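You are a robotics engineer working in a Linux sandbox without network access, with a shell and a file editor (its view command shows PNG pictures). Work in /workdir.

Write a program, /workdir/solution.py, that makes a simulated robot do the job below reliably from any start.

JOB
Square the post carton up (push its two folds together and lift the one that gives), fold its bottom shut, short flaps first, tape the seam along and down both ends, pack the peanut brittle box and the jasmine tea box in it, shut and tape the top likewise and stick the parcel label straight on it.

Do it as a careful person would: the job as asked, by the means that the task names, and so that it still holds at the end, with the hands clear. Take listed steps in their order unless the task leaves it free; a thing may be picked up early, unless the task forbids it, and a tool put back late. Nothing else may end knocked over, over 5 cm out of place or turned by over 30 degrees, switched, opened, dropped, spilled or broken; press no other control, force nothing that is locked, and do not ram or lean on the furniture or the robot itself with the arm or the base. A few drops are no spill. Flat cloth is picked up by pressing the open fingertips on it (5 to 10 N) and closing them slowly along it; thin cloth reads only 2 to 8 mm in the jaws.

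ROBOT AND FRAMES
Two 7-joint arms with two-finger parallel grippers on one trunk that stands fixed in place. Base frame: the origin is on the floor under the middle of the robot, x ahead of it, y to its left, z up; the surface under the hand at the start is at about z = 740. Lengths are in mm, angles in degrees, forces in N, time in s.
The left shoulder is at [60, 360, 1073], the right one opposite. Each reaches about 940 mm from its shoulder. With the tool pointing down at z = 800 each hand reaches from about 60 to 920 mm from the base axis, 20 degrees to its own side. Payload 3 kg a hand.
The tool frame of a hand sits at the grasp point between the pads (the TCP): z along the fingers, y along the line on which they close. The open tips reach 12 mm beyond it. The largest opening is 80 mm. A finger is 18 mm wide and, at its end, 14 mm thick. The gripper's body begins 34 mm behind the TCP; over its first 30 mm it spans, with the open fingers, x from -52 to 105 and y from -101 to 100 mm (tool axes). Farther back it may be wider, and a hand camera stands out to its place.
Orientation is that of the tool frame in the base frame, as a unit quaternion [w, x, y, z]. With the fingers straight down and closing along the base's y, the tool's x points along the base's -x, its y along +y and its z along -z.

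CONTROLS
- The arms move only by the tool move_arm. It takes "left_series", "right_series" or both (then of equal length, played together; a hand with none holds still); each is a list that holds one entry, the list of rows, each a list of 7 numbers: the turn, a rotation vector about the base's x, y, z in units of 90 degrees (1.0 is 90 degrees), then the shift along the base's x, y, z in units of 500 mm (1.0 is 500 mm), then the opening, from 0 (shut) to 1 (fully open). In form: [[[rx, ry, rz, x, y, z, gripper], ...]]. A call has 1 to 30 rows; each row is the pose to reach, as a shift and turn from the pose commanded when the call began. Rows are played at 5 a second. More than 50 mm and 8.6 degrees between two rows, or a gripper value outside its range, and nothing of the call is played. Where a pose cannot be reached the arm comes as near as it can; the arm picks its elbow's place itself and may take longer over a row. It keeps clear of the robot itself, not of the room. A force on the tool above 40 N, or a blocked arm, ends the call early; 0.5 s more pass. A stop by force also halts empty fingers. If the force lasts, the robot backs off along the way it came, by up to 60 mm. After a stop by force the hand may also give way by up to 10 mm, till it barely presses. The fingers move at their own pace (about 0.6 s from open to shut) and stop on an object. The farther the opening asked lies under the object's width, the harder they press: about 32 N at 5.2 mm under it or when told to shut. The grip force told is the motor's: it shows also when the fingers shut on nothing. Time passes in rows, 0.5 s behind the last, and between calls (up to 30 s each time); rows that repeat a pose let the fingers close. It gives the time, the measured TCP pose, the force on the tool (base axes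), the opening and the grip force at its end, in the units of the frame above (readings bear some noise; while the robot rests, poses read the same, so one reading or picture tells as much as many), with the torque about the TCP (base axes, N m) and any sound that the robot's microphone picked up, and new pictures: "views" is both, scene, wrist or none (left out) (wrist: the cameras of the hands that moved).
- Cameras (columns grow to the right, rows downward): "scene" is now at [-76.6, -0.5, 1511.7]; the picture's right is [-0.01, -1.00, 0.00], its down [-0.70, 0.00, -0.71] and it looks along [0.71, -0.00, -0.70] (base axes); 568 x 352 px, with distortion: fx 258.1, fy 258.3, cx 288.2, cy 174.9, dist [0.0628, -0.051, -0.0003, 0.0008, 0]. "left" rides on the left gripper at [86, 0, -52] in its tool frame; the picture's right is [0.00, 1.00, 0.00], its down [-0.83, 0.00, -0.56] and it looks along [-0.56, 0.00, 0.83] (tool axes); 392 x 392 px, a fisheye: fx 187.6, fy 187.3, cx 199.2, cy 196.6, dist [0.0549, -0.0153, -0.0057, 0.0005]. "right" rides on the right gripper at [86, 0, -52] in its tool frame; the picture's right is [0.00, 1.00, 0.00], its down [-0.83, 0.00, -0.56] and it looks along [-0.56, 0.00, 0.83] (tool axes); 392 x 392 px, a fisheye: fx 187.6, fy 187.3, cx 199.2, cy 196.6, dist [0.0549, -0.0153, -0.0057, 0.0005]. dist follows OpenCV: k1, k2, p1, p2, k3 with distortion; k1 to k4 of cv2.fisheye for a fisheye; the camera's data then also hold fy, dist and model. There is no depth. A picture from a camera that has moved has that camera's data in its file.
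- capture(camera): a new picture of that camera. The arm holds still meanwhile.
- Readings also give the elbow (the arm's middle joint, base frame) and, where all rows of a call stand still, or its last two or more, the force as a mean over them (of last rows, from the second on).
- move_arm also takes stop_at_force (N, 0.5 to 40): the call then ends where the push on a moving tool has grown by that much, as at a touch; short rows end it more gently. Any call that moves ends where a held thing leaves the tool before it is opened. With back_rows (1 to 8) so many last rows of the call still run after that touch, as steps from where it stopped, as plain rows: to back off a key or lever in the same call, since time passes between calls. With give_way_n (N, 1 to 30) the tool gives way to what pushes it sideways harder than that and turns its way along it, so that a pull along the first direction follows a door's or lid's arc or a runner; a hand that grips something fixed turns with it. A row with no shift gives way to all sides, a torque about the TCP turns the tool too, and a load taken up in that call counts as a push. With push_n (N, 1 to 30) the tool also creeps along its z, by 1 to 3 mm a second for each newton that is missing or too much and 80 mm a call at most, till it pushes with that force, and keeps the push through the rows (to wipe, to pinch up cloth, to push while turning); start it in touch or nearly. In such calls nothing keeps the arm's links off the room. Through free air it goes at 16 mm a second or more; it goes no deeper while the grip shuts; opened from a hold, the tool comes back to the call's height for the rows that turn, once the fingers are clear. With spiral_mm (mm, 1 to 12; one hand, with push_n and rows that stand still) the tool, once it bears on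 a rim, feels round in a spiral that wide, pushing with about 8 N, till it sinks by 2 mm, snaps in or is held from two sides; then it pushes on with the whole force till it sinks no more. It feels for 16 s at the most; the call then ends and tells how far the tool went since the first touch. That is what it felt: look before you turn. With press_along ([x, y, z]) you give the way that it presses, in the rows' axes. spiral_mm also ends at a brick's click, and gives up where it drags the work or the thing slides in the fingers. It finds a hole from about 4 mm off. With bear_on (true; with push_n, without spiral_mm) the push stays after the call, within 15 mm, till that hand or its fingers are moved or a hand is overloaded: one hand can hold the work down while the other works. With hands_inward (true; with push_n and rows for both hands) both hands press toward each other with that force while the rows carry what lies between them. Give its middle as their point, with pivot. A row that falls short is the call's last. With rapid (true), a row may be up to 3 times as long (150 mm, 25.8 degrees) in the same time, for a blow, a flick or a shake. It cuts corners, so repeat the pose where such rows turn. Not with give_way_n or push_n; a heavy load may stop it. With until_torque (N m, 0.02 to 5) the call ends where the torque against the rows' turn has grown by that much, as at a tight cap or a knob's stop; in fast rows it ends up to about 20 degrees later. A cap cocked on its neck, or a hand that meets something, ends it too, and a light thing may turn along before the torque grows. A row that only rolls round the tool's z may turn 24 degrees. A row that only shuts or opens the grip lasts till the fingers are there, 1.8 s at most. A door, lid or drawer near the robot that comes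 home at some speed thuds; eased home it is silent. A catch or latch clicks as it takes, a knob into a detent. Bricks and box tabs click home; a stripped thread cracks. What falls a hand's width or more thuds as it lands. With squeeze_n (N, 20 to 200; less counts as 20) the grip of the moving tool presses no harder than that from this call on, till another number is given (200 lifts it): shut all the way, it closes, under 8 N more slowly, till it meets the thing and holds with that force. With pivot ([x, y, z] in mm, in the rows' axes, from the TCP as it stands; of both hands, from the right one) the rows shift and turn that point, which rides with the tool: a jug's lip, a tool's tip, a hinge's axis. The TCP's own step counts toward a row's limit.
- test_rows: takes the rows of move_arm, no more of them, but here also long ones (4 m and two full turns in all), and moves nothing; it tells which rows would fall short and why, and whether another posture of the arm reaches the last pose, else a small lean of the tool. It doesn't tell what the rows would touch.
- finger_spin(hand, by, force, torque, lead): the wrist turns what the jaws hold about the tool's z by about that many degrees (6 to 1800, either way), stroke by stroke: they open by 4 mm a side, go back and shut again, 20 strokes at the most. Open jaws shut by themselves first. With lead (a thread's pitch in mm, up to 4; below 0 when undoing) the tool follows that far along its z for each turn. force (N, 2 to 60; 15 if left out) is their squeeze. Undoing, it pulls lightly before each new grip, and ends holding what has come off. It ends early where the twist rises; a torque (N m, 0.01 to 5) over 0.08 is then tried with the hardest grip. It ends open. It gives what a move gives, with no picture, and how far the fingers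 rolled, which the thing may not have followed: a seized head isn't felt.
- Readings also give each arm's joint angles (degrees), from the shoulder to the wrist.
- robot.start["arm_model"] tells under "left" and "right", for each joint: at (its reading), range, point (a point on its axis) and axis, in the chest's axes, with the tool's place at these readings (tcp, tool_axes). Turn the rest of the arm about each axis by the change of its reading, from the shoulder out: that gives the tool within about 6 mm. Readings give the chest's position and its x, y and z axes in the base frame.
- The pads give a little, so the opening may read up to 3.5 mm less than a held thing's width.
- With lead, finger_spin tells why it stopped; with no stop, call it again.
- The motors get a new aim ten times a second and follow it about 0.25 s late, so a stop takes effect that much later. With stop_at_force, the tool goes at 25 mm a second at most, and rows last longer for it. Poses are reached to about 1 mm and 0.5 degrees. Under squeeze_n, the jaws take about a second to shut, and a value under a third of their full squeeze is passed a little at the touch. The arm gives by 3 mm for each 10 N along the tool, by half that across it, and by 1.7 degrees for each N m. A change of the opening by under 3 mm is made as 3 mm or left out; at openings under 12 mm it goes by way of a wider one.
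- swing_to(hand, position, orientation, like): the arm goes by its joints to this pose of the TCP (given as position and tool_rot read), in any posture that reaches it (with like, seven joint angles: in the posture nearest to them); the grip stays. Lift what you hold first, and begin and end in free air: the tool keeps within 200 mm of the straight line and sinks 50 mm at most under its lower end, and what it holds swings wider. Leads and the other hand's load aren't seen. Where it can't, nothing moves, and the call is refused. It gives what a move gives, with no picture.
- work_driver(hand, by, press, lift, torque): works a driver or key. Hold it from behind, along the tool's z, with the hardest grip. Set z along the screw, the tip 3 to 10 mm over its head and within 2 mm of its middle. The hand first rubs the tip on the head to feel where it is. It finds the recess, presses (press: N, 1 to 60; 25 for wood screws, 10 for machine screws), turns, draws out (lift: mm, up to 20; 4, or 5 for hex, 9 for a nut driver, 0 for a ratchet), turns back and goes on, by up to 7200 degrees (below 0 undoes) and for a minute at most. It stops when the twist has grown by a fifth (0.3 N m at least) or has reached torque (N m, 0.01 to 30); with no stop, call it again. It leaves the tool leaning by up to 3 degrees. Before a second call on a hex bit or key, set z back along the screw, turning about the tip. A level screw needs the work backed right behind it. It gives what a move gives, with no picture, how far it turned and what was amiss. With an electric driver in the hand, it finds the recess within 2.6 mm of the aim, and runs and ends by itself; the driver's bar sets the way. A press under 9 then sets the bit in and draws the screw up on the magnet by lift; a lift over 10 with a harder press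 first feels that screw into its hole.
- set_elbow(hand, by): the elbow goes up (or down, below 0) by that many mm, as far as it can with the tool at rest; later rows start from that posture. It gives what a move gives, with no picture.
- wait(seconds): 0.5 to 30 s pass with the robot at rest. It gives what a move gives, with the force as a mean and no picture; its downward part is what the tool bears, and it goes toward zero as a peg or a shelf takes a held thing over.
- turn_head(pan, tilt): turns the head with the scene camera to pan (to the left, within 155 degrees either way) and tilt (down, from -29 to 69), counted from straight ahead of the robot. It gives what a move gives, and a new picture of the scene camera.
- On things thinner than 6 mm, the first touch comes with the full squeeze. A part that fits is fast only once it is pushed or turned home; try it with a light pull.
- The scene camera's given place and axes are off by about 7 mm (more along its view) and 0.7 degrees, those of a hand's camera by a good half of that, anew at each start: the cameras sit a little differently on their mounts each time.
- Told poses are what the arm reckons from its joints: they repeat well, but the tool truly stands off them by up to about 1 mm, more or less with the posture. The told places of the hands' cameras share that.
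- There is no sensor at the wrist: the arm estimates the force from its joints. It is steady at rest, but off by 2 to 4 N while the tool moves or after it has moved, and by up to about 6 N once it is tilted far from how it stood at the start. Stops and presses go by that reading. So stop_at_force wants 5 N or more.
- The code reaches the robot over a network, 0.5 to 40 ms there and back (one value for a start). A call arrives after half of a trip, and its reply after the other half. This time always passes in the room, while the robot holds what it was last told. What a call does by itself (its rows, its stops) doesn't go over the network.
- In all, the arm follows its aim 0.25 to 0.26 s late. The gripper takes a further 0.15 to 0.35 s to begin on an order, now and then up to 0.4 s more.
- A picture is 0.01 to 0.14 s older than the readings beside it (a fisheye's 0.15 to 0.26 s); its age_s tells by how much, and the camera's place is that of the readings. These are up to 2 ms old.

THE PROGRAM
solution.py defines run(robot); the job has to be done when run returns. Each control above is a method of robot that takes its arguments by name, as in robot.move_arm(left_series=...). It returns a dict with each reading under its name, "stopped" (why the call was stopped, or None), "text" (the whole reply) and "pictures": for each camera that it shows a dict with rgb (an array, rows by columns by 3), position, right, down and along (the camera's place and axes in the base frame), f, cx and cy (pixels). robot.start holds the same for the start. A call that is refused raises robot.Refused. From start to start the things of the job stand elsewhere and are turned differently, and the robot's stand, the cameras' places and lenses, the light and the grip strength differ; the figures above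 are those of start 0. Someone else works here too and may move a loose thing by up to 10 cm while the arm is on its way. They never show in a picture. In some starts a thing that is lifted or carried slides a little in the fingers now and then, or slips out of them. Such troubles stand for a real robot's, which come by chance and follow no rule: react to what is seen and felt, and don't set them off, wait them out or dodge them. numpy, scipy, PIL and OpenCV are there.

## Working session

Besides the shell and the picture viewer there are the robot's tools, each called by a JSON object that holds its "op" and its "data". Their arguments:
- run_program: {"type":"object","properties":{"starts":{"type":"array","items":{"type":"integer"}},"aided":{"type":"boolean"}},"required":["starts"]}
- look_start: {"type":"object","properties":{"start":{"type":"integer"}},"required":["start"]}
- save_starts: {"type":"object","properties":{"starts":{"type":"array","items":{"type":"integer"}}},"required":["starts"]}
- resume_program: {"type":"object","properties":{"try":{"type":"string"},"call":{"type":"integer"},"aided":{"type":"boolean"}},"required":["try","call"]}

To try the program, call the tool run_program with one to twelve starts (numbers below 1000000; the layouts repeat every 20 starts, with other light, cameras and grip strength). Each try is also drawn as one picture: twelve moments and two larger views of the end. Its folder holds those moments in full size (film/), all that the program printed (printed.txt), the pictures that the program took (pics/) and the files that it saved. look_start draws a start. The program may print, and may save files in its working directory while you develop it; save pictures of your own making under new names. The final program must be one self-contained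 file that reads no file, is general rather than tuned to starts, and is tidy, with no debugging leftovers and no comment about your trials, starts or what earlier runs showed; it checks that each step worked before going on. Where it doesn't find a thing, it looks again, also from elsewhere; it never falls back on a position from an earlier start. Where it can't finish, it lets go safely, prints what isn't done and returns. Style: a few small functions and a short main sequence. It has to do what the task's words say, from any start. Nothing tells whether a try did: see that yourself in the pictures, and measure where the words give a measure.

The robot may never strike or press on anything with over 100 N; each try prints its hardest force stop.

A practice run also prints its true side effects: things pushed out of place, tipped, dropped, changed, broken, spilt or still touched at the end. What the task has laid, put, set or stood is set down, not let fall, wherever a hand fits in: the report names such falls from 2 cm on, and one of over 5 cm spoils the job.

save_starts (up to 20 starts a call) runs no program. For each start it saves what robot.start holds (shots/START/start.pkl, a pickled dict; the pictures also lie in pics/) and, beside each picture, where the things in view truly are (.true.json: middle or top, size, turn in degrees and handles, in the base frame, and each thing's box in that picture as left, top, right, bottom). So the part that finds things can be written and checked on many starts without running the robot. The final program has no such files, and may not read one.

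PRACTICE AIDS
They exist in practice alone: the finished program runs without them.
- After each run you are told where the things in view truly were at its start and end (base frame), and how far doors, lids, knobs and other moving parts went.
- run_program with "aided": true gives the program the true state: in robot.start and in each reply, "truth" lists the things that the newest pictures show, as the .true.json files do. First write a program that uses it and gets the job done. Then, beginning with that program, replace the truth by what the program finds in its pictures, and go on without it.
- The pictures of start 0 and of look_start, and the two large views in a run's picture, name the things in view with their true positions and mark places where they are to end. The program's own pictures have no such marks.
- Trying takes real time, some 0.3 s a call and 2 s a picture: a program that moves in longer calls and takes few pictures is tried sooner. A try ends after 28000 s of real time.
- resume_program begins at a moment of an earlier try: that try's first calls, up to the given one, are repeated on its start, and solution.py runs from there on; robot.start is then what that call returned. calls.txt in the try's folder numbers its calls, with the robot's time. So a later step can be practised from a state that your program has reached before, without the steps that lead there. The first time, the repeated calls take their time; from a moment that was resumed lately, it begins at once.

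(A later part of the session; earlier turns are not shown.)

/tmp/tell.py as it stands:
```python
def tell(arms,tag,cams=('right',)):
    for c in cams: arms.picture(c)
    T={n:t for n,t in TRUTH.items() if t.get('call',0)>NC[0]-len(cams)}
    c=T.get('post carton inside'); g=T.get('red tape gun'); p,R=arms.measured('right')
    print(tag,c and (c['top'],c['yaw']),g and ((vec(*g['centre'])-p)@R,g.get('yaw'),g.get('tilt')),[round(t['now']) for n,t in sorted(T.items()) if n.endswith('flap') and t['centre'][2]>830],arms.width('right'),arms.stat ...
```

```bash
cd /workdir/src; sed -n 66,352p d_steps.py
```

```text
    arms.go(right=[on, fork(16)], step=6)
    arms.go(left=[shifted(stop(16), left * 2 + Z * 12), anchor(17, -3), anchor(17, 1)], step=6, hold=1)
    angles = np.r_[np.linspace(20, 55, 9), np.linspace(59, 73, 5)]
    arms.go(left=[anchor(a, 1.5) for a in angles], right=[fork(a, weight(a)) for a in angles], step=6, hold=1)
    angles = np.linspace(76, 93, 6)
    arms.go_through(left=[shifted(anchor(73, 1.5), left * 85 * (cos(73) - cos(a))) for a in angles],
                    right=[fork(a, weight(a)) for a in angles], step=5, hold=1)
    p, r, _ = arms.pose["left"]
    arms.go(left=[(p + left * 10 + Z * 40, r, 0), (p + left * 30 + Z * 130, upright, 0),
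                  (p + left * 150 + Z * 250, upright, 0)], step=30)
    for _ in range(2):
        arms.go(right=[fork(a, weight(a)) for a in np.linspace(96, 133, 10)], step=7, hold=10)
        arms.go(right=[fork(a, np.interp(a, [100, 130], [-2, 0])) for a in np.linspace(130, 92, 8)], hold=1)
    easing = [fork(a, np.interp(a, [84, 90], [-8, -4])) for a in np.linspace(90, 75, 6)]
    arms.go(right=easing + [fork(75, -60, 10)], hold=1, step=10)


def square_up(arms, eyes):
    place = squaring_place(eyes)
    for _ in range(4):
        middle, yaw, skew = eyes.lying()
        if skew > 65:
            return
        if norm(middle - place[0]) > 12 or abs(yaw - place[1]) > 3:
            slide(arms, (middle, yaw), place)
            eyes.flat = vec(*place[0][:2], place[1], skew)
        else:
            raise_walls(arms, middle, yaw)
            eyes.flat = vec(*middle[:2], yaw, 86)
        park(arms, "left")
    raise Failed("the carton's walls do not stand")


def pinch_flap(arms, pinch, hover, like):
    arms.swing("left", shifted(pinch, hover), like)
    arms.go(left=[shifted(pinch, -pinch[1][:, 2] * 45), pinch], step=15)
    arms.take("left", "flap", 1.5, 7)


def set_carton_down(arms, pose):
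    arms.go(left=shifted(pose, Z * 12), step=20)
    arms.touch("left", shifted(pose, -Z * 12), 5)
    arms.grip("left", 32)
    park(arms, "left")


def stand_up(arms, eyes, goal):
    """Takes the lying carton by its upper flap and stands it bottom up at the goal (middle, yaw)."""
    middle, yaw, skew = eyes.lying()
    ahead, left = heading(yaw)
    edge = middle - left * WIDTH / 2 * cos(skew) - ahead * (DEPTH / 2 + FLAP) + Z * (TABLE + 5.5 + WIDTH * sin(skew))
    hold = tool(turn(Z, -15) @ ahead, Z)
    point = edge + ahead * 10
    park(arms, "right")
    pinch_flap(arms, (point, hold, 40), -hold[:, 2] * 60 + Y * 60 + Z * 80, POSTURE["pinch"])
    along, across = heading(goal[1])
    quarter = goal[1] + 90 - yaw
    rim = goal[0] + across * SIDE + along * WIDTH / 2 * cos(skew) + Z * (TABLE + 2 * FLAP + DEPTH - 10)

    def tipped(point, angle, swung):
        return point, turn(Z, swung) @ turn(left, angle) @ hold, 0

    arms.go(left=[tipped(point + Z * 40, 0, 0), tipped(point + Z * 150 + left * 30, 25, 0),
                  tipped(point + Z * 210 + left * 60, 60, 20), tipped(rim + Z * 90, 90, quarter)])
    set_carton_down(arms, tipped(rim, 90, quarter))
    eyes.standing(Carton(*goal, BOTTOM_UP, 85))


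def recentre(arms, eyes, goal):
    """Carries the carton by its upright left flap to the goal, unless it stands there."""
    def by_flap(box, opening):
        return box.at(0, SIDE, FLAP - 10), tool(box.along * sin(15) - Z * cos(15), box.across), opening

    box = eyes.standing()
    if norm(box.middle - goal[0]) < 10 and abs(box.yaw - goal[1]) < 4:
        return box
    park(arms, "right")
    pinch_flap(arms, by_flap(box, 50), Z * 70, POSTURE["rim"])
    placed_box = box._replace(middle=goal[0], yaw=goal[1])
    arms.go(left=shifted(by_flap(box, 0), Z * 12), step=6)
    set_carton_down(arms, by_flap(placed_box, 0))
    return eyes.standing(placed_box.folded(left=0))


# ---------------------------------------------------------------- folding an end shut

HOLDING = 22                        # N with which the left hand holds the carton while it is taped


def crease_short(arms, box, end):
    """Rolls a short flap (end 1: far, -1: near) over under a fingertip on its edge."""
    rotation = leaning(box.along, 20)

    def on_edge(angle, lift=0):
        point = box.at(end * (END - FLAP * sin(angle)), 10, FLAP * cos(angle) + 1.5 * sin(angle) - SHORT_DROP + lift)
        return put((-9, -end * 47, TIP), rotation, point, 80)

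    arms.go(right=on_edge(0, 50))
    arms.go(right=on_edge(0, 9), step=20)
    felt = arms.touch("right", on_edge(0, -10)) - 12
    arms.go(right=[on_edge(a, felt * cos(a)) for a in np.linspace(0, 93, 16)], hold=2)
    arms.go(right=[on_edge(a, felt * cos(a)) for a in np.linspace(93, 40, 6)] + [on_edge(37, 60)], hold=1)


def overbend_short(arms, box, end):
    """Presses a creased short flap into the carton, so that it springs back less."""
    rotation = tool(-Z * cos(10) - box.along * end * sin(10), box.along)

    def on_face(angle, lift=0):
        radius, spot = (43, 54) if angle < 80 else (29, 40)
        point = box.at(end * (END - radius * sin(angle) + 1.75 * cos(angle)), 0,
                       radius * cos(angle) + 1.75 * sin(angle) - SHORT_DROP + lift)
        return put((0, -end * spot, TIP), rotation, point, 80)

    arms.go(right=on_face(48, 100))
    arms.go(right=on_face(48, 6), step=20)
    arms.go(right=[on_face(a) for a in np.linspace(48, 126, 14)], hold=5)
    arms.go(right=[on_face(a) for a in np.linspace(126, 60, 10)], hold=1)
    arms.go(right=on_face(60, 110))


def fold_left_flap(arms, box):
    """The long flaps jam on raised short ones, so the right hand keeps those down until the left flap traps them."""
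    def on_shorts(lift):
        return put((-9, 0, TIP), leaning(box.along, 20), box.at(0, 4, lift - SHORT_DROP), 80)

    def on_edge(angle, lift=0, away=0):
        point = box.at(-92, SIDE - FLAP * sin(angle) + away, FLAP * cos(angle) + 1.75 * sin(angle) + lift)
        return put((9, 47, TIP - 10), from_side(box.along, 1, np.interp(angle, [45, 85], [0, 25])), point, 80)

    start = box.flaps[0]
    arms.swing("left", on_edge(start, 70, 90), POSTURE["fold"])
    arms.go(right=on_shorts(130))
    arms.go(right=on_shorts(42), step=15)
    arms.go(right=on_shorts(1), step=5, hold=2)
    arms.go(left=[on_edge(start, 30), on_edge(start, 10)], step=20)
    felt = arms.touch("left", on_edge(start, -10)) - 12.5
    arms.go(left=[on_edge(a, np.interp(a, [15, 35], [felt, 0])) for a in np.arange(start, 44, 3)], hold=2)
    arms.go(right=[on_shorts(30), on_shorts(160)], step=12)
    arms.go(left=[on_edge(a) for a in np.linspace(45, 91, 12)], hold=2)
    arms.go(left=[on_edge(a) for a in np.linspace(90, 30, 9)] + [on_edge(30, 40, 40), on_edge(30, 120, 160)])


def fold_right_flap(arms, box):
    def on_edge(angle, lift=0):
        point = box.at(0, FLAP * sin(angle) - SIDE, FLAP * cos(angle) + 1.75 * sin(angle) + lift)
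        return put((np.interp(angle, [60, 90], [0, -3]), 0, TIP), leaning(box.along, 20), point, 80)

    start = box.flaps[1]
    arms.go(right=on_edge(start, 50))
    arms.go(right=on_edge(start, 12), step=15)
    felt = arms.touch("right", on_edge(start, -8)) - 11
    angles = np.arange(start, 91, 4)
    arms.go(right=[on_edge(a, np.interp(a, [15, 35, 80, 90], [felt, -1, 0, 2])) for a in angles], hold=2)
    arms.go(right=[on_edge(a) for a in np.linspace(90, 30, 9)] + [on_edge(30, 80)])


def hold_seam(arms, box):
    """The left hand presses both long flaps shut at the near end."""
    def astride(lift, opening):
        rotation = tool(box.along * sin(50) - Z * cos(50), box.across)
        return put((9, 0, TIP), rotation, box.at(-65, 0, 1.75 + lift), opening)

    arms.swing("left", shifted(astride(130, 76), -box.along * 60), POSTURE["hold seam"])
    arms.go(left=astride(80, 76))
    arms.go(left=astride(55, 76), step=15)
    arms.go(left=[astride(*a) for a in ((40, 70), (30, 56), (20, 46), (10, 40), (2, 40), (-5, 40))], step=4, hold=2)
    arms.bear_down("left", HOLDING)
    if arms.pose["left"][0][2] > astride(5, 40)[0][2]:
        raise Failed("the flaps do not lie flat")


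def shut(arms, eyes, goal):
    """Folds the flaps that still stand, the short ones first, and leaves the left hand holding them down."""
    def stands(flap):
        return eyes.box.flaps[FLAPS.index(flap)] < 22

    def check(flap, **angles):
        eyes.standing(eyes.box.folded(**angles))
        if stands(flap):
            raise Failed("the %s flap still stands" % flap)

    eyes.standing()
    if stands("left"):
        for flap, end in ("near", -1), ("far", 1):
            if stands(flap):
                crease_short(arms, eyes.box, end)
                check(flap, **{flap: 47})
        for flap, end in ("near", -1), ("far", 1):
            overbend_short(arms, eyes.box, end)
            check(flap, **{flap: 66})
        fold_left_flap(arms, recentre(arms, eyes, goal))
        check("left", left=44, near=85, far=85)
    if stands("right"):
        fold_right_flap(arms, eyes.box)
        check("right", left=40, right=45)
    hold_seam(arms, eyes.box)
    return eyes.standing(eyes.box.folded(left=90, right=90, near=90, far=90))


# ---------------------------------------------------------------- taping

def take_gun(arms, eyes):
    gun = eyes.thing(GUN)
    arms.go(right=shifted(gun_grasp(gun), Z * 50))
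    arms.go(right=gun_grasp(gun), step=5, stop_at_force=12)
    arms.take("right", GUN, 18, 26)
    eyes.gun_home = eyes.gun_home or gun
    return gun


def gun_place(eyes, at_work):
    """Where the gun was found; during the work farther right, if it would be in the carton's way there."""
    home = eyes.gun_home or eyes.things[GUN]
    return home._replace(middle=home.middle - Y * 170) if at_work and home.middle[1] > -500 else home


def lay_gun_down(arms, eyes, place):
    set_down(arms, "right", gun_grasp(place))
    eyes.things[GUN] = place


def move_gun(arms, eyes, at_work):
    """Lays the gun in its place, unless it lies there."""
    def misplaced():
        gun, place = eyes.thing(GUN), gun_place(eyes, at_work)
        return norm(gun.middle - place.middle) > 20 or abs(gun.yaw - place.yaw) > 10

    if misplaced():
        gun, place = take_gun(arms, eyes), gun_place(eyes, at_work)
        arms.rise("right", 810, step=6)
        arms.go(right=[opened(at_height(gun_grasp(place._replace(yaw=yaw)), 810), 0)
                       for yaw in ((gun.yaw + place.yaw) / 2, place.yaw)], step=20, swivel=5)
        lay_gun_down(arms, eyes, place)
        if misplaced():
            raise Failed("the gun does not lie in its place")


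def gun_pose(box, sag, x, z, slope):
    """The right hand's pose with the roller's axis at that place and the gun pointing at that slope."""
    head = -box.along * cos(slope) + Z * sin(slope)
    gun = np.column_stack([head, np.cross(-box.across, head), -box.across])
    return box.at(x, 0, z) + gun @ (GRIP - ROLLER), gun @ turn(Y, -sag) @ DOWN, 0


def tilting(box, gun, lowest):
    """The poses that turn a lying gun head down beside the carton, with its nose low over the table."""
    (start, flat, _), (end, steep, _) = gun_grasp(gun), shifted(gun_pose(box, 0, 20, 0, -100), -box.across * 170)
    whole, poses = Rotation.from_matrix(steep @ flat.T).as_rotvec(), []
    for t in np.linspace(0, 1, 12):
        rotation = Rotation.from_rotvec(whole * t).as_matrix() @ flat
        height = TABLE + np.interp(t, [0.45, 0.8], [lowest, 30]) - (rotation @ NOSE)[2]
        poses.append(at_height((start + (end - start) * t ** 2, rotation, 0), height))
    return poses


def bring_gun(arms, eyes, box):
    """Holds the gun head down behind the far wall. Returns the angle by which it has sagged in the jaws on the way.
    Weak jaws cannot hold it level, so the table bears its nose until it is steep."""
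    gun = take_gun(arms, eyes)
    lying = eyes.handle_distance()
    if arms.pose["left"][0][2] > box.hinge + 60:
        raise Failed("the left hand had to leave the seam for a look")
    arms.go(right=tilting(box, gun, 1), step=30, swivel=6)
    note("gun")
    over = [shifted(gun_pose(box, 0, 60, 50, -100), -box.across * 140), gun_pose(box, 0, 138, 50, -100)]
    arms.go(right=over + [gun_pose(box, 0, 138, -54, -100)], step=30, hold=1)
    sag = bearing((LENS[0], lying - eyes.handle_distance()))
    note("sag", lying, sag)
    if abs(sag) > 9:
        raise Failed("the gun has slid in the fingers")
    return sag


def hold_side(arms, box):
    """The left hand leaves the seam to the gun and bears on the flap beside it."""
    def beside(lift):
        return put((9, 0, TIP), from_side(box.along, 1, 45), box.at(10, 60, 1.75 + lift), 80)

    held = arms.pose["left"]
    arms.go(left=[shifted(held, Z * 20 - box.along * 20), shifted(held, Z * 90 - box.along * 60 + box.across * 140)],
            step=20)
    arms.swing("left", shifted(beside(70), box.across * 90), POSTURE["hold side"])
    arms.go(left=beside(10), step=20)
    arms.go(left=beside(-5), step=2, hold=1)
    arms.bear_down("left", HOLDING)
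```

```bash
cd /workdir/src; cat b_types.py c2_moving.py e_main.py x_dev.py
```

```text
class Carton(namedtuple("Carton", "middle yaw hinge skew flaps", defaults=(90.0, (0.0, 0.0, 0.0, 0.0)))):
    """The standing carton: its middle on the floor plan, the yaw of its seam, the height of its long flaps' hinges,
    the angle between its walls, and how far the left, right, near and far flap are folded in."""

    @property
    def along(self):
        return heading(self.yaw)[0]

    @property
    def across(self):
        return heading(self.yaw)[1]

    def at(self, x, y, z):
        return self.middle + self.along * x + self.across * y + Z * (self.hinge + z)

    def folded(self, **angles):
        return self._replace(flaps=tuple(angles.get(name, angle) for name, angle in zip(FLAPS, self.flaps)))


class Thing(namedtuple("Thing", "middle yaw size")):
    """An upright block on the table."""

    def outline(self):
        steps = np.linspace(-0.5, 0.5, 9)
        ring = [(a, b, 0) for t in steps for s in (-0.5, 0.5) for a, b in ((t, s), (s, t))]
        return self.middle + (np.array(ring) * self.size) @ turn(Z, self.yaw).T + Z * TABLE

    def gap(self, points):
        """How near the points come to it; below zero they are in it. Heights are sure, so they count fourfold."""
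        local = (points - self.middle) @ turn(Z, self.yaw)
        outside = np.abs(local[:, :2]) - vec(*self.size[:2]) / 2
        aside = norm(np.maximum(outside, 0), axis=1) + np.minimum(outside.max(axis=1), 0)
        return np.maximum(aside, 4 * (local[:, 2] - TABLE - self.size[2])).min()


# ---------------------------------------------------------------- moving about

def overhand(hand, pose):
    """A plain posture, elbow up, for a pose with the fingers more or less down."""
    side = 1 if hand == "left" else -1
    shoulder = -bearing(pose[0] - SHOULDER[hand])
    return [side * shoulder, 15, 0, 110, 0, 60, (side * (shoulder + bearing(pose[1][:, 1]) - 90) + 209) % 360 - 209]


def stretch(hand, pose):
    """How far the wrist is from the shoulder."""
    return norm(pose[0] - pose[1][:, 2] * 210 - SHOULDER[hand])


def at_height(pose, height):
    return shifted(pose, Z * (height - pose[0][2]))


def park(arms, *hands):
    for hand in hands:
        if norm(arms.pose[hand][0] - PARKED[hand][0]) > 5:
            if arms.pose[hand][0][2] < CLEAR:
                arms.move(**{hand: at_height(arms.pose[hand], CLEAR)})
            arms.swing(hand, PARKED[hand], POSTURE[hand + " parked"])


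def set_down(arms, hand, grasp):
    """Lowers what the hand holds till it stands, and lets go."""
    arms.go(step=20, **{hand: opened(shifted(grasp, Z * 15), None)})
    arms.move(step=3, stop_at_force=6, **{hand: opened(shifted(grasp, -Z * 5), None)})
    arms.grip(hand, grasp[2])


def back_off(arms):
    """Leaves the hands empty and out of the way."""
    arms.state = arms.robot.wait(seconds=1)
    for hand in "right", "left":
        if hand in arms.taken and arms.holds(hand):
            grasp, posture = arms.taken[hand]
            hanging = hand == "right" and arms.pose[hand][1][2, 2] > -0.5
            arms.rise(hand, 1220 if hanging else 1000, step=25)
            arms.swing(hand, opened(at_height(grasp, max(1000, grasp[0][2] + 40)), None), posture)
            set_down(arms, hand, grasp)
        arms.taken.pop(hand, None)
        if arms.pose[hand][0][2] < CLEAR:
            arms.move(step=10, **{hand: shifted(arms.pose[hand], -arms.pose[hand][1][:, 2] * 40)})
        park(arms, hand)


def leaning(along, angle):
    """Fingers down and closing along a line; the hand leans to the right of it, which raises its camera."""
    return turn(along, angle) @ tool(-Z, along)


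def from_side(along, side, pitch):
    """Pointing across the carton from its left (side 1) or right (-1), pitched down, the camera below."""
    return tool(-Z * sin(pitch) - np.cross(Z, along) * side * cos(pitch), along * side)


def pitched(ahead):
    """Closing vertically, and pitched to keep the hand's body off the table."""
    return tool(ahead - Z, Z)


def overlook(hand, point, roll=0):
    """A pose within reach from which the hand's camera looks down at a point of the floor plan."""
    way = (point - SHOULDER[hand])[:2]
    ahead, left = heading(bearing(way))
    back = max(130, norm(way) - 540)
    sight = ahead * back - Z * 320
    rotation = turn(sight, roll) @ turn(left, 24 - bearing((320, back))) @ tool(-Z, left)
    return put(LENS, rotation, point + Z * TABLE - sight, 80)


def room(pose, others):
    """How near the lowest points of the hand come to the other things."""
    rail = [(x, y, -34) for x in (-20, 20) for y in range(-100, 101, 10)]
    fingers = [(x, side * (pose[2] / 2 + y), z) for x in (-9, 9) for side in (-1, 1)
               for y, z in ((14, 12), (19, -2), (32, -20))]
    bracket = [(x, y, -40) for x in (-52, 60, 100) for y in (-16, 0, 16)]
    wrist = [(44 * cos(a), 44 * sin(a), -105) for a in range(0, 360, 30)]
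    points = pose[0] + np.array(rail + fingers + bracket + wrist) @ pose[1].T
    return min(other.gap(points) for other in others)


# ---------------------------------------------------------------- looking

TABLE_MIDDLE, TABLE_REACH = vec(650, -150), 650
CARTON_YAWS = range(-45, 46, 5)
LOOSE = vec(30, 30, 15)                                 # how far a fit may stray from its guess in x, y and yaw
GRIP, ROLLER = vec(-33, -17, 0), vec(141.5, -50.5, 0)   # in the gun's frame: x to its head, z up as it lies
NOSE = vec(-186, -45, 29)                               # its foremost lower corner, in the frame of the hand on it
HANDLE = 22.0                                           # its width


def gun_grasp(gun):
    return gun.middle + turn(Z, gun.yaw) @ GRIP + Z * (TABLE + 29), turn(Z, gun.yaw) @ DOWN, 50


class Eyes:
    """Finds things with the cameras and remembers where it saw them last."""

    def __init__(self, arms):
        self.arms, self.grey, self.mount = arms, {}, {}
        self.things, self.places, self.gun_home = {}, {}, None
        self.front = self.leaflet = None                # the lines that bound the free part of the table
        self.flat = self.ended = self.box = None        # the carton lying, on its end and standing

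    def picture(self, camera):
        picture = self.arms.picture(camera)
        picture["axes"] = np.array([picture[axis] for axis in ("right", "down", "along")])
        picture["left hand"] = self.arms.pose["left"][0]
        if camera not in self.grey:
            self.grey[camera] = table_grey(picture)
        return remounted(dict(picture, rgb=picture["rgb"] / self.grey[camera]), self.mount.get(camera, np.zeros(6)))

    def overview(self):
        park(self.arms, *HANDS)
        return self.picture("scene")

    def view(self, hand, pose, like=None):
        """The hand camera's picture from a pose."""
        self.arms.rise(hand, min(CLEAR, pose[0][2]) - 60)
        position, rotation, _ = self.arms.pose[hand]
        if norm(pose[0] - position) > 300 or Rotation.from_matrix(pose[1] @ rotation.T).magnitude() > 0.5:
            self.arms.swing(hand, pose, like or overhand(hand, pose))
        self.arms.go(hold=2, **{hand: pose})
        return self.picture(hand)

    def from_above(self, height, x, y, yaw):
        along, across = heading(yaw)
        return self.view("right", (vec(x, y, height) - across * 70, leaning(along, 20), 80), POSTURE["above"])

    def find(self, name, shape, colour, guess, spread, yaws, look):
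        """Looks from near at where a thing should be; if it is not there, searches the table and looks again, at last
        from other places."""
        for aside in (0, 0), (0, 0), (0, -90), (80, 0), (-70, -60):
            values, share = locate(look(*guess[:2] + aside, guess[2]), shape, colour, guess, spread, 130, yaws)
            if share > 0.55 and norm(values[:2] - guess[:2]) < 40:
                return values
            if share <= 0.55:
                anywhere = np.r_[TABLE_MIDDLE, guess[2:]]
                values, share = locate(self.overview(), shape, colour, anywhere, spread, TABLE_REACH, yaws)
            if share > 0.55:
                guess = values
        raise Failed("the %s is not to be seen" % name)

    def calibrate(self):
        """The flat carton shows how each camera sits on its mount."""
        self.mount = {}
        self.arms.state = self.arms.robot.turn_head(pan=-10, tilt=47)
        mount, place = {}, vec(30, 30, 10, 0.1)
        anywhere = vec(*TABLE_MIDDLE, 0, 2)
        flat, _ = locate(self.overview(), lying_shape, "card", anywhere, place, TABLE_REACH, CARTON_YAWS)
        for hand in HANDS:              # a camera's first picture gives its grey
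            self.picture(hand)
        for camera in "right", "left", "scene":
            if camera == "scene":
                pictures, slack = [self.overview()], (5, 5, 9, 0.6, 0.6, 0.6)
            else:
                pictures = [self.view(camera, overlook(camera, vec(*flat[:2], 0), roll)) for roll in (-70, 0, 70)]
                slack = 3, 3, 5, 0.3, 0.3, 0.3
                park(self.arms, camera)
            if camera == "right":
                flat, _ = locate(pictures[1], lying_shape, "card", flat, place, 130, CARTON_YAWS)
            mount[camera], flat, share = calibrate(pictures, flat, np.r_[place, slack])
            if share < 0.7:
                raise Failed("the flat carton is not to be seen")
            place = np.full(4, 0.1)
        self.mount, self.flat = mount, flat

    def survey(self):
        scene = self.overview()
        self.front = edge_across(scene, np.arange(250, 580, 3), np.arange(-400, 250, 5), (0.5, 0.9))
        self.leaflet = edge_across(scene, np.arange(660, 1020, 3), np.arange(-420, -120, 5), (0.85, 1.15))
        for name, kind in KINDS.items():
            (x, y, yaw), share = locate(scene, partial(placed, kind.blocks), kind.colour, vec(*TABLE_MIDDLE, 0),
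                                        LOOSE, TABLE_REACH, kind.yaws)
            self.things[name] = Thing(vec(x, y, 0), yaw, kind.size)
            if share < 0.6:
                self.thing(name)

    def thing(self, name):
        def look(x, y, yaw):
            thing = Thing(vec(x, y, 0), yaw, kind.size)
            if name == GUN:
                return self.view("right", shifted(gun_grasp(thing), Z * 240))
            return self.view("left", overlook("left", thing.middle))

        kind, last = KINDS[name], self.things[name]
        x, y, yaw = self.find(name, partial(placed, kind.blocks), kind.colour, vec(*last.middle[:2], last.yaw),
                              LOOSE, kind.yaws, look)
        self.things[name] = Thing(vec(x, y, 0), yaw, kind.size)
        return self.things[name]

    def obstacles(self, *but):
        """The blocks that the loose things and the label's feeder take up."""
        parts = {LABEL: [(0, 0, (114, 76, 75.5)), (26, 0, (120, 118, 75.5))],
                 GUN: [(-89, -17, (128, 24, 45)), (34, 10, (98, 98, 58)), (115, -35, (80, 56, 58))]}
        return [Thing(thing.middle + turn(Z, thing.yaw) @ (x, y, 0), thing.yaw, size)
                for name, thing in self.things.items() if name not in but
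                for x, y, size in parts.get(name, [(0, 0, thing.size)])]

    def lying(self):
        """The middle, yaw and skew of the carton on its side."""
        self.flat = self.find("carton", lying_shape, "card", self.flat, vec(30, 30, 10, 10),
                              CARTON_YAWS, partial(self.from_above, 1050))
        return vec(*self.flat[:2], 0), self.flat[2], self.flat[3]

    def on_end(self):
        """The middle, yaw and left flap's angle of the carton on its end."""
        self.ended = self.find("carton", on_end_shape, "card", vec(*self.ended[:3], 0, 0, 0, 0),
                               vec(30, 30, 10, 5, 5, 5, 5), CARTON_YAWS, partial(self.from_above, 1120))
        return vec(*self.ended[:2], 0), self.ended[2], self.ended[3]

    def standing(self, expected=None):
        box = self.box = expected or self.box
        guess = vec(*box.middle[:2], box.yaw, box.skew, *box.flaps)
        spread = np.r_[30, 30, 10, vec(3, 10, 10, 10, 10) / (5 if min(box.flaps[:2]) > 75 else 1)]    # shut, it is stiff
        x, y, yaw, skew, *flaps = self.find("carton", partial(standing_shape, box.hinge), "card", guess, spread,
                                            box.yaw + np.arange(-40, 41, 4), partial(self.from_above, box.hinge + 215))
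        self.box = Carton(vec(x, y, 0), yaw, box.hinge, skew, tuple(flaps))
        return self.box

    def on_carton(self, name, height):
        """Where a thing lies in or on the carton (x, y, yaw in its frame), or None."""
        kind, box = KINDS[name], self.box
        blocks = kind.blocks + np.outer((1, 0, 0, 0), Z * height)
        guess = vec(*box.middle[:2], 0)
        for aside in -90, 70:
            picture = self.from_above(box.hinge + 215, *box.at(aside, 0, 0)[:2], box.yaw)
            (x, y, yaw), share = locate(picture, partial(placed, blocks), kind.colour, guess, LOOSE, 90, kind.yaws)
            x, y, _ = (vec(x, y, 0) - box.middle) @ turn(Z, box.yaw)
            if share > 0.5 and abs(x) < LENGTH / 2 and abs(y) < WIDTH / 2:
                return x, y, yaw - box.yaw
        return None

    def taped(self):
        """Whether tape, which is redder than the card beside it, runs all along the seam and down both ends."""
        def redness(x, z, *offsets):
            points = [[box.at(end * x, offset + y, z) for y in range(-14, 15)] for offset in offsets]
            r, g, b = colours_at(picture, np.array(points)).mean(axis=(0, 1))
            return r * r / (g * b)

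        box = self.standing(self.box.folded(left=90, right=90))
        for end in -1, 1:
            picture = self.view("right", (box.at(end * 130, 0, 200), tool(-Z, -end * box.across), 80))
            spots = [(x, 2) for x in range(10, 101, 15)] + [(END + 2, -12), (END + 2, -29)]
            note("taped", end, [round(float(redness(*s, 0) / redness(*s, -48, 48)), 2) for s in spots + [(END + 2, -49)]])
            if any(redness(*spot, 0) < 1.15 * redness(*spot, -48, 48) for spot in spots):
                return False
        return True

    def handle_distance(self):
        """How far the gun's handle is from the right camera, going by how wide it looks."""
        picture = self.picture("right")
        window = grid(np.arange(-8, 9, 2), np.arange(-30, 30, 0.1), 40) @ self.arms.measured("right")[1].T
        r, g, _ = colours_at(picture, picture["position"] + window).T
        return 40 * HANDLE / max(1, np.median(np.sum(r > 1.8 * g, axis=1)) / 10)


# ---------------------------------------------------------------- choosing places

def slabs(*rectangles):
    """Points that fill level rectangles (x from, x to, y from, y to, height)."""
    def span(low, high):
        return np.linspace(low, high, (high - low) // 25 + 2)

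    return np.vstack([grid(span(x0, x1), span(y0, y1), TABLE + z).reshape(-1, 3) for x0, x1, y0, y1, z in rectangles])


# What the carton and the hands sweep round the place where it is squared up, and round the one where it is packed.
SQUARING = slabs((-126, 126, -187, 187, 0), (-15, 15, -210, 279, 10), (-15, 15, -253, 295, 45),
                 (-100, 100, -221, 221, 47), (-15, 15, -260, 305, 62))
WORKING = slabs((-125, 125, -90, 90, 0), (-320, -100, 0, 103, 47), (-180, 20, 0, 158, 64), (-85, -55, -175, 175, 47))


def roomiest(eyes, sweep, wished, yaw, margins):
    """The place (middle, yaw) near the wished one where a sweep is clear of all things. The margins to be kept besides
    follow from its distances to the table's edge, to the leaflet that stands at the back and to the two shoulders."""
    obstacles, sweep = eyes.obstacles(), sweep @ turn(Z, yaw).T

    def cost(middle):
        x, y, _ = middle
        gaps = [other.gap(middle + sweep) for other in obstacles]
        gaps += margins(x - np.polyval(eyes.front, y), np.polyval(eyes.leaflet, y - 60) - x,
                        *(norm((middle - SHOULDER[hand])[:2]) for hand in HANDS))
        return sum(min(gap - 12, 0) ** 2 for gap in gaps) + norm(middle - wished) / 2

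    return min(wished + grid(np.arange(-130, 71, 10), np.arange(-100, 131, 10), 0).reshape(-1, 3), key=cost), yaw


def squaring_place(eyes):
    return roomiest(eyes, SQUARING, vec(600, -290, 0), 0,
                    lambda edge, leaflet, left, right: [edge - 70, leaflet - 136, 885 - left])


def working_place(eyes, behind):
    """A place for the standing carton that leaves the gun that much room between its middle and the leaflet."""
    middle, yaw = roomiest(eyes, WORKING, vec(595, -240, 0), 7,
                           lambda edge, leaflet, left, right: [edge - 100, leaflet - behind, 830 - left, right - 482])
    return middle, yaw + np.clip((585 - middle[0]) / 8, 0, 6)   # near the robot, the right elbow needs the seam turned


# ---------------------------------------------------------------- the job

def persist(arms, step, tries=4):
    """Whether a step worked. Each step begins with a look at how things stand, so it can be tried again."""
    for attempt in range(tries + 1):
        try:
            if attempt:
                back_off(arms)
            if attempt < tries:
                step()
                return True
        except (Failed, arms.robot.Refused, cv2.error) as trouble:
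            print("Backing off:", trouble)
    return False


def job(arms, eyes):
    """The steps, in their order."""
    places = eyes.places
    return [
        ("look round", lambda: (eyes.calibrate(), eyes.survey())),
        ("move the gun out of the way", lambda: move_gun(arms, eyes, at_work=True)),
        ("make room for the work", lambda: clear_space(arms, eyes)),
        ("square the carton up", lambda: square_up(arms, eyes)),
        ("stand it bottom up", lambda: stand_up(arms, eyes, places["bottom"])),
        ("shut and tape the bottom", lambda: seal(arms, eyes, places["bottom"])),
        ("roll the carton onto its end", lambda: roll_onto_end(arms, eyes, places["top"])),
        ("stand it upright", lambda: tip_upright(arms, eyes, (places["top"][0], PACKING_YAW))),
        ("spread its flaps", lambda: spread_flaps(arms, eyes)),
        ("pack the " + PEANUT, lambda: pack(arms, eyes, PEANUT, BOARD)),
        ("pack the " + TEA, lambda: pack(arms, eyes, TEA, BOARD + KINDS[PEANUT].size[2])),
        ("raise the flaps", lambda: raise_flaps(arms, eyes)),
        ("turn the carton for taping", lambda: recentre(arms, eyes, places["top"])),
        ("shut and tape the top", lambda: seal(arms, eyes, places["top"])),
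        ("put the gun back", lambda: move_gun(arms, eyes, at_work=False)),
        ("take the label", lambda: take_label(arms, eyes)),
        ("stick it on", lambda: stick_label(arms, eyes)),
        ("press it down", lambda: press_label(arms, eyes)),
        ("clear the hands", lambda: park(arms, *HANDS)),
    ]


def run(robot):
    arms = Arms(robot)
    steps = job(arms, Eyes(arms))
    while steps and persist(arms, steps[0][1]):
        del steps[0]
    if steps:
        print("Not done:", "; ".join(name for name, _ in steps))


# ================================================================ development harness
import pickle, base64, traceback, time
np.set_printoptions(precision=1, suppress=True, linewidth=200)
NC=[0]; TRUTH={}; G={}; _print=print
def log(*a): _print('#%d'%NC[0],*a,file=open('log.txt','a'))
def print(*a): log(*a); _print('#%d'%NC[0],*[str(x)[:170] for x in a])
class Spy:
    def __init__(s,r):
        s.r=r; s.start=r.start; s.Refused=r.Refused
        for t in r.start.get('truth') or []: TRUTH[t['name']]=t
    def __getattr__(s,n):
        def f(**k):
            NC[0]+=1; r=getattr(s.r,n)(**k)
            for t in r.get('truth') or []: TRUTH[t['name']]=dict(t,call=NC[0])
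            if 'left_joint angles' in r:
                I=lambda k:[int(x) for x in r[k]]
                open('joints.txt','a').write('%d %s L %s %s F%s w%.1f R %s %s F%s w%.1f %s %s\n'%(NC[0],n,I('left_joint angles'),I('left_position'),I('left_wrist_force'),r['left_grip_width'],I('right_joint angles'),I('right_position'),I('right_wrist_force'),r['right_grip_width'],(r.get('stopped') or '')[:60],[v for k,v in r.items() if 'sound' in k] or ''))
            return r
        return f
def fresh(): return {n:t for n,t in TRUTH.items() if t.get('call',0)>=NC[0]}
def note(tag,*a):
    arms=G['arms']
    if tag in('gun','goods'):
        h='right' if tag=='gun' else 'left'; arms.picture(h); g=fresh().get('red tape gun' if tag=='gun' else a[0]); p,R=arms.measured(h)
        log(tag,g and ((vec(*g['centre'])-p)@R,g.get('tilt')),arms.width(h),arms.state[h+'_gripper_force'])
    elif not a:
        arms.picture('left'); g=fresh().get(LABEL,{}); log(tag,arms.pose['left'][0],[g.get(k) for k in('centre','yaw','tilt','foot_top_z','size')],arms.state['left_wrist_force'],arms.width('left'))
    else: log(tag,*a)
_locate,_calibrate,_persist=locate,calibrate,persist
def locate(picture,shape,colour,guess,*a):
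    v,q=_locate(picture,shape,colour,guess,*a); T=fresh(); t=''
    n={'yellow':PEANUT,'green':TEA,'gun':'red tape gun','white':LABEL}.get(colour)
    if n in T: t=vec(*T[n]['centre'][:2],T[n]['yaw'])
    if not n:
        t=[T[k].get('top',T[k].get('centre'))[:2]+[T[k].get('yaw')] for k in('post carton inside','post carton') if k in T][:1]
        t+=[round(x['now']) for k,x in sorted(T.items()) if k.endswith(('bottom' if len(v)==8 and shape.args[0]>900 else 'top')+' flap') and len(v)>4]
    log('  see',colour,picture['model'][:4],v,'%.2f'%q,t); return v,q
def calibrate(*a):
    r=_calibrate(*a); log('  cal',r[0],r[1],'%.2f'%r[2]); return r
def run(robot):
    arms=G['arms']=Arms(Spy(robot)); eyes=Eyes(arms); first=0
    if RESUME:
        first,state,pose,NC[0]=pickle.loads(base64.b64decode(RESUME)); eyes.__dict__.update(state); arms.pose=pose
        eyes.gun_home=eyes.gun_home and Thing(*eyes.gun_home)
        for k in 'things','box':
            v=getattr(eyes,k); setattr(eyes,k,{n:Thing(*t) for n,t in v.items()} if k=='things' else v and Carton(*v))
    for k,(name,step) in enumerate(job(arms,eyes)):
        if k<first: continue
        if k>LAST: break
        st={n:v for n,v in eyes.__dict__.items() if n!='arms'}; st['things']={n:tuple(t) for n,t in st['things'].items()}; st['box']=st['box'] and tuple(st['box']); st['gun_home']=st['gun_home'] and tuple(st['gun_home'])
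        open('state%d.txt'%k,'w').write(base64.b64encode(pickle.dumps((k,st,arms.pose,NC[0]))).decode()); log('STEP',k,name)
        try:
            if not _persist(arms,step,TRIES): print('NOT DONE',name); return
        except Exception as e:
            print('NOT DONE',name,repr(e)); log(traceback.format_exc()); return
    print('DONE',arms.state['time_s'])
```

```bash
cd /workdir; cat dev/farx.sh; cat dev/extra_far.py; cat dev/rep.sh; cat dev/ver.py; cat dev/tails.py; sed -n 1,400p runs/121_start160/log.txt | grep -n -v "see " | sed -n 1,80p
```

```text
# farx.sh 'python lines for the far wall'
cat /tmp/tell.py > /workdir/src/extra.py
cat >> /workdir/src/extra.py <<EOF
def job(arms,eyes):
    def shot(t):
        s=arms.state; print(t,arms.width('right'),(vec(*s['right_wrist_force'])@turn(Z,eyes.box.yaw)),s['right_moment'][1])
    def exp():
        arms.pose={'left':(*arms.measured('left'),40),'right':(*arms.measured('right'),0)}
        box=eyes.box=Carton(vec(${BOX:-598.9,-233.7},0),${YAW:-3.9},BOTTOM_UP,90,(90,)*4); gun_at=partial(gun_pose,box,${SAG:-1.5})
        def roll(path, step, hold=1, **o):
            arms.move(right=[gun_at(*point) for point in path], step=step, swivel=o.pop('swivel',2), hold=hold, **o); shot(path[-1])
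        $1
        roll([(97,10.5,-109),(70,9,-118)],step=4); place=Thing(vec(600,-600,0),0,0)
        arms.go(right=[gun_at(40,50,-100),shifted(gun_at(20,50,-100),-box.across*170),*tilting(box,place,15)[::-1]],step=30)
        lay_gun_down(arms, eyes, place)
        arms.rise('right',1050)
        picture=eyes.view("right", (box.at(130, 0, 200), tool(-Z, -box.across), 80))
        def redness(z,*offsets):
            r,g,b=colours_at(picture,np.array([[box.at(END+2,o+y,-z-k) for k in range(0,9,2)] for o in offsets for y in range(-10,11,2)])).mean(axis=(0,1)); return r*r/g/b
        print('tail',[round(float(redness(z,0)/redness(z,-48,48)),2) for z in range(4,70,8)])
    for k in range(5): yield 'a',None
    yield 'exp',exp
EOF
cd /workdir/src; sh mk.sh ${RUN:-103_start145} 5 99 1; rm extra.py
def job(arms,eyes):
    def shot(t):
        s=arms.state; log(t,arms.width('right'),(vec(*s['right_wrist_force'])@turn(Z,eyes.box.yaw)),s['right_moment'][1])
    def exp():
        arms.pose={'left':(*arms.measured('left'),40),'right':(*arms.measured('right'),0)}
        box=eyes.box=Carton(vec(538,-214.4,0),10.9,BOTTOM_UP,90,(90,)*4); shot('top'); gun_at=partial(gun_pose,box,1.8)
        arms.go(right=gun_at(126,-52,-100),step=6,hold=1); arms.go(right=[gun_at(112,-52,-100),gun_at(104,-8,-100)],step=7); shot('up')
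        arms.go(right=[gun_at(135,-5,-100),gun_at(138,60,-100)],step=15); shot('off')
        arms.go(right=shifted(gun_at(60,50,-100),-box.across*160),step=25)
        lay_gun_down(arms, eyes, gun_grasp(Thing(vec(500,-606,0),-6.4,0)), 980)
        arms.rise('right',1050)
        picture=eyes.view("right", (box.at(130, 0, 200), tool(-Z, -box.across), 80))
        def redness(z,*offsets):
            r,g,b=colours_at(picture,np.array([[box.at(END+2,o+y,-z-k) for k in range(0,9,2)] for o in offsets for y in range(-10,11,2)])).mean(axis=(0,1)); return r*r/g/b
        print('tail',[round(float(redness(z,0)/redness(z,-48,48)),2) for z in range(4,70,8)])
    for k in range(5): yield 'a',None
    yield 'exp',exp
cd /workdir/runs; for d in $1_*; do echo "== $d: $(grep -c . $d/calls.txt) calls"; grep -h "Backing\|NOT DONE\| DONE\| gun (\| goods (\| label (\|drag\| sag \|taped" $d/log.txt | sed 's/np.float64//g; s/array//g; s/  */ /g; s/\(\.[0-9]\)[0-9]*/\1/g' | cut -c1-150 | tr '\n' ';'; echo; done
# montage of each run's tape checks (bottom near/far, top near/far) and last label look
import sys,glob,json,numpy as np
from PIL import Image,ImageDraw
ds=sorted(x for p in sys.argv[1:] for x in glob.glob('/workdir/runs/%s*'%p)); W=150; H=100; cells=[]
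def wall(f):
    a=np.array(Image.open(f).convert('RGB').crop((139,108,259,178)).resize((W,H),Image.BICUBIC),float)
    return Image.fromarray(np.uint8(np.clip(a*150/a[35:50,35:115,0].mean(),0,255)))
for d in ds:
    fs=sorted(glob.glob(d+'/pics/*_right.png')); J=[json.load(open(f[:-4]+'.json')) for f in fs]; row=[]
    tp=[i for i,j in enumerate(J) if abs(j['right'][1])>0.9 and abs(j['along'][2]+0.83)<0.03 and j['position'][1]>-420 and j['position'][2]>1080 and i>6]
    for i in tp[:2]+tp[-2:]: row.append(wall(fs[i]))
    row.append(Image.open(fs[-1]).crop((165,85,335,198)).resize((W,H))); cells.append((d.split('start')[1]+' n%d'%len(tp),row))
im=Image.new('RGB',(W*10+10,H*((len(cells)+1)//2)))
for k,(n,row) in enumerate(cells):
    for i,c in enumerate(row): im.paste(c,((k%2)*(5*W+10)+i*W,k//2*H))
    ImageDraw.Draw(im).text(((k%2)*(5*W+10)+2,k//2*H+2),n,fill=(255,255,0))
im.save('/tmp/m.png')
import sys,glob
from PIL import Image
fs=[f for r in sys.argv[1:] for f in sorted(glob.glob('/workdir/runs/%s/pics/*right.png'%r))[-2:]]
im=Image.new('RGB',(400*len(fs),300))
for i,x in enumerate(fs): im.paste(Image.open(x).crop((140,105,260,195)).resize((400,300),Image.LANCZOS),(400*i,0))
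im.save('/tmp/m.png')
1:#0 STEP 0 look round
4:#20   cal [ 1.  -0.5 -2.6  0.2  0.3  0.4] [ 692.4 -167.9  -10.2    2.1] 1.00
5:#32   cal [ 3.  -0.2 -3.3 -0.1  0.3 -0.7] [ 692.4 -167.8  -10.3    2.1] 1.00
6:#33   cal [ 2.   3.5 -2.2 -0.4  1.  -0.5] [ 692.4 -167.8  -10.3    2.1] 0.99
11:#34 STEP 1 move the gun out of the way
13:#38 STEP 2 make room for the work
14:#38 work {'bottom': (array([ 595., -240.,    0.]), np.float64(7.0)), 'top': (array([ 595., -240.,    0.]), np.float64(7.0))}
16:#41 drag pea [-61.3  12.5   0. ] 0.0 [ -8.4 -14.2 773. ] [-0.  -0.9] 12.357440214378585
17:#47 goods (array([ 6.9, -0.1, 22.2]), 0) 49.3 12.0
20:#58 drag jas [-39.9  25.5   0. ] -45.0 [ 31.8  10.8 785. ] [ 0.1 -1. ] 5.806034166106485
21:#62 Backing off: stopped in row 7 (left hand): the force on the tool changed by as much as was asked; the commanded pose now lies on the row's line, as far along as the tool got
22:#69 work {'bottom': (array([ 595., -240.,    0.]), np.float64(7.0)), 'top': (array([ 595., -240.,    0.]), np.float64(7.0))}
26:#77 STEP 3 square the carton up
31:#133 Backing off: the carton's walls do not stand
34:#166 STEP 4 stand it bottom up
37:#183 STEP 5 shut and tape the bottom
49:#260 gun (array([-32.6,  17.4,   1. ]), 90) 22.0 42.0
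50:#262 sag 42.30769230769231 0.0
51:#283 gun (array([-32.6,  17.4,   2.7]), 4) 22.0 42.0
53:#297 taped -1 [2.89, 2.82, 2.77, 2.63, 2.49, 2.26, 2.1, 1.07, 1.0, 1.01]
54:#297 Backing off: the tape has not taken
59:#326 gun (array([-32.2,  16.8,   0.1]), 90) 22.0 42.0
60:#328 sag 41.509433962264154 0.3858755139676322
61:#347 gun (array([-45.1,  17.5,   2.4]), 6) 22.0 42.5
63:#361 taped -1 [2.83, 2.81, 2.71, 2.59, 2.42, 2.2, 2.01, 1.02, 1.0, 1.01]
64:#361 Backing off: the tape has not taken
69:#390 gun (array([-33.3,  17.4,  -1.6]), 90) 22.0 42.0
70:#392 sag 40.74074074074074 0.12508138411843003
71:#411 gun (array([-47.7,  17.8,   1.3]), 5) 22.0 42.2
73:#425 taped -1 [2.84, 2.81, 2.73, 2.59, 2.43, 2.19, 2.0, 1.01, 1.0, 0.98]
74:#425 Backing off: the tape has not taken
79:#454 gun (array([-32.2,  16.9,  -0.3]), 90) 22.0 42.2
80:#456 sag 41.31455399061033 0.12862125623643306
81:#475 Backing off: stopped in row 11 (right hand): the force on the tool passed its limit at 43 N (the readings are from after the stop); the commanded pose is now the measured one
82:#487 NOT DONE shut and tape the bottom
```

```bash
cd /workdir; sed -n '255,285p' runs/121_start160/joints.txt | cut -c1-260; echo; for s in 151 152 153 154 155 156 158 159 161 162; do echo -n "$s: "; grep -h "gun " runs/121_start$s/log.txt | grep -v see | head -3 | tail -1 | cut -c1-150; done
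```

```text
299 swing_to L [1, -43, 3, 150, 2, 73, 2] [380, 330, 1119] F[0, 0, -1] w79.9 R [-30, -32, -1, 142, 0, 69, -31] [380, -560, 1120] F[0, -1, -1] w79.9  
300 move_arm L [1, -43, 3, 150, 2, 73, 2] [380, 330, 1119] F[0, 0, -1] w79.9 R [-30, -32, -1, 142, 0, 69, -31] [380, -559, 1120] F[0, -1, -1] w50.0  
301 swing_to L [1, -43, 3, 150, 2, 73, 2] [380, 330, 1119] F[0, 0, -1] w79.9 R [-16, 21, 0, 98, 0, 60, -22] [685, -547, 1009] F[0, 0, 0] w50.0  
302 move_arm L [1, -43, 3, 150, 2, 73, 2] [380, 330, 1119] F[0, 0, -1] w79.9 R [-16, 21, 0, 99, 0, 59, -21] [685, -544, 1008] F[1, 0, 0] w50.0  
304 move_arm L [1, -43, 3, 150, 2, 73, 2] [380, 329, 1119] F[0, 0, -1] w79.9 R [-16, 20, 0, 97, 0, 62, -21] [685, -544, 1029] F[0, 0, -1] w50.0  
305 move_arm L [1, -43, 3, 150, 2, 73, 2] [380, 330, 1119] F[0, 0, -1] w79.9 R [-16, 20, 0, 97, 0, 62, -21] [685, -544, 1029] F[0, 0, -1] w79.9  
306 swing_to L [1, -43, 3, 150, 2, 73, 2] [380, 330, 1119] F[0, 0, -1] w79.9 R [-8, 7, 7, 100, 18, 77, 71] [645, -305, 1131] F[-1, -1, 0] w79.9  
307 move_arm L [1, -43, 3, 150, 2, 73, 2] [380, 330, 1119] F[0, 0, -1] w79.9 R [-8, 7, 7, 100, 18, 77, 71] [645, -305, 1131] F[-1, -1, 0] w79.9  
309 move_arm L [1, -43, 3, 150, 2, 73, 2] [380, 330, 1119] F[0, 0, -1] w76.0 R [-8, 7, 7, 100, 18, 77, 71] [645, -305, 1131] F[-1, -1, 0] w79.9  
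310 swing_to L [96, 46, -48, 77, -18, 55, 85] [503, -268, 1063] F[-1, 2, 0] w76.0 R [-8, 7, 7, 100, 18, 77, 71] [646, -306, 1132] F[0, -2, 0] w79.9  
311 move_arm L [88, 52, -46, 75, -16, 48, 84] [563, -254, 1013] F[-2, 1, 0] w76.0 R [-8, 7, 7, 100, 18, 77, 71] [646, -306, 1132] F[1, -2, 0] w79.9  
312 move_arm L [88, 53, -45, 76, -16, 46, 85] [563, -254, 988] F[-2, 1, 0] w76.0 R [-8, 7, 7, 100, 18, 77, 71] [646, -306, 1132] F[0, -2, 0] w79.9  
313 move_arm L [87, 58, -44, 76, -16, 43, 89] [563, -255, 933] F[-1, 1, 6] w40.0 R [-8, 7, 7, 100, 18, 77, 71] [645, -306, 1132] F[0, -2, 0] w79.9  
314 move_arm L [87, 58, -44, 75, -16, 43, 89] [563, -256, 932] F[-1, 1, 21] w40.0 R [-8, 7, 7, 100, 18, 77, 71] [645, -305, 1132] F[0, -2, 0] w79.9  
315 move_arm L [87, 58, -44, 75, -16, 43, 89] [563, -256, 932] F[-1, 1, 22] w40.0 R [-8, 7, 7, 100, 18, 77, 71] [644, -306, 1133] F[1, -2, 0] w79.9  
317 move_arm L [87, 58, -44, 75, -16, 43, 89] [563, -256, 932] F[-1, 1, 21] w40.0 R [-8, 7, 7, 100, 18, 78, 70] [645, -306, 1132] F[1, -1, 0] w50.0  
318 swing_to L [87, 58, -44, 75, -16, 43, 89] [563, -256, 932] F[0, 1, 22] w40.0 R [-17, 21, 0, 98, 0, 60, -21] [685, -548, 1009] F[0, -1, 0] w50.0  
319 move_arm L [87, 58, -44, 75, -16, 43, 89] [563, -256, 932] F[0, 2, 21] w40.0 R [-17, 21, 0, 98, 0, 59, -21] [686, -548, 1009] F[0, 0, 0] w50.0  
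321 move_arm L [87, 58, -44, 75, -16, 43, 89] [562, -256, 932] F[-1, 1, 21] w40.0 R [-16, 37, 0, 103, 0, 38, -21] [686, -548, 819] F[0, -1, 0] w50.0  
322 move_arm L [87, 58, -44, 75, -16, 43, 89] [563, -256, 932] F[-1, 1, 22] w40.0 R [-16, 43, 0, 101, 0, 34, -21] [686, -548, 769] F[1, 0, 0] w50.0  
323 move_arm L [87, 58, -44, 75, -16, 43, 89] [563, -256, 932] F[0, 1, 21] w40.0 R [-16, 43, 0, 101, 0, 34, -22] [686, -548, 768] F[1, 0, -1] w22.0  
325 move_arm L [87, 58, -44, 75, -16, 43, 89] [563, -256, 932] F[-1, 1, 20] w40.0 R [-32, 57, 16, 71, 56, 111, 41] [690, -399, 960] F[-2, -1, -4] w22.0  
327 move_arm L [87, 58, -44, 75, -16, 43, 89] [563, -256, 932] F[-1, 1, 20] w40.0 R [-18, 56, 23, 64, 64, 97, 53] [765, -205, 1040] F[-4, 2, -4] w22.0  
329 move_arm L [88, 58, -44, 76, -16, 43, 89] [562, -256, 936] F[-2, 0, 23] w40.0 R [-26, 37, 25, 86, 66, 97, 36] [700, -222, 1101] F[3, 1, -4] w22.0  
330 move_arm L [87, 58, -44, 76, -16, 43, 89] [562, -256, 932] F[0, 0, 21] w40.0 R [-30, 29, 25, 100, 67, 99, 24] [646, -233, 1099] F[-3, 0, 4] w22.0  
331 move_arm L [116, 31, -64, 116, -33, 36, 98] [472, -131, 1009] F[0, 0, 1] w40.0 R [-30, 29, 25, 100, 67, 99, 24] [646, -234, 1099] F[-3, 0, 5] w22.0  
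332 move_arm L [116, 31, -64, 116, -33, 36, 98] [472, -131, 1009] F[0, 0, 1] w79.9 R [-30, 29, 25, 100, 67, 99, 24] [646, -234, 1099] F[-3, 0, 6] w22.0  
333 swing_to L [50, 21, -14, 108, 72, 32, -95] [603, -88, 1003] F[-2, 0, 1] w79.9 R [-30, 29, 25, 100, 67, 99, 24] [646, -234, 1099] F[-2, -1, 6] w22.0  
334 move_arm L [51, 38, -10, 91, 73, 29, -91] [624, -176, 943] F[-3, 0, 2] w79.9 R [-30, 29, 25, 100, 67, 99, 24] [646, -234, 1099] F[-2, 0, 6] w22.0  
335 move_arm L [50, 39, -9, 90, 75, 28, -93] [624, -175, 933] F[-4, 0, 10] w79.9 R [-30, 29, 25, 100, 67, 99, 24] [646, -234, 1099] F[-2, 0, 5] w22.0  
336 move_arm L [50, 39, -9, 90, 75, 28, -94] [626, -175, 933] F[-3, 0, 23] w79.9 R [-30, 29, 25, 100, 67, 99, 24] [646, -233, 1099] F[-2, 0, 4] w22.0  

151: #199 gun (array([-32.6,  16.8,  -0.1]), 0) 22.0 30.1
152: #194 gun (array([-35. ,  16.6,   1.3]), 1) 22.1 22.3
153: #212 gun (array([-31.7,  17.4,  -0.1]), 0) 21.8 37.9
154: #194 gun (array([-32.4,  16.9,  -0. ]), 0) 21.8 27.9
155: #228 gun (array([-32.3,  17.3,   0.8]), 0) 21.8 26.7
156: #225 gun (array([-34.3,  16.9,   0.4]), 0) 22.0 37.2
158: #210 gun (array([-30.1,  17. ,   3. ]), 5) 21.8 27.4
159: #224 gun (array([-31.9,  17.2,   0.3]), 0) 21.8 29.9
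161: #215 gun (array([-33. ,  17.6,   2.2]), 1) 22.1 21.0
162: #178 Backing off: the gun has slid in the fingers
```

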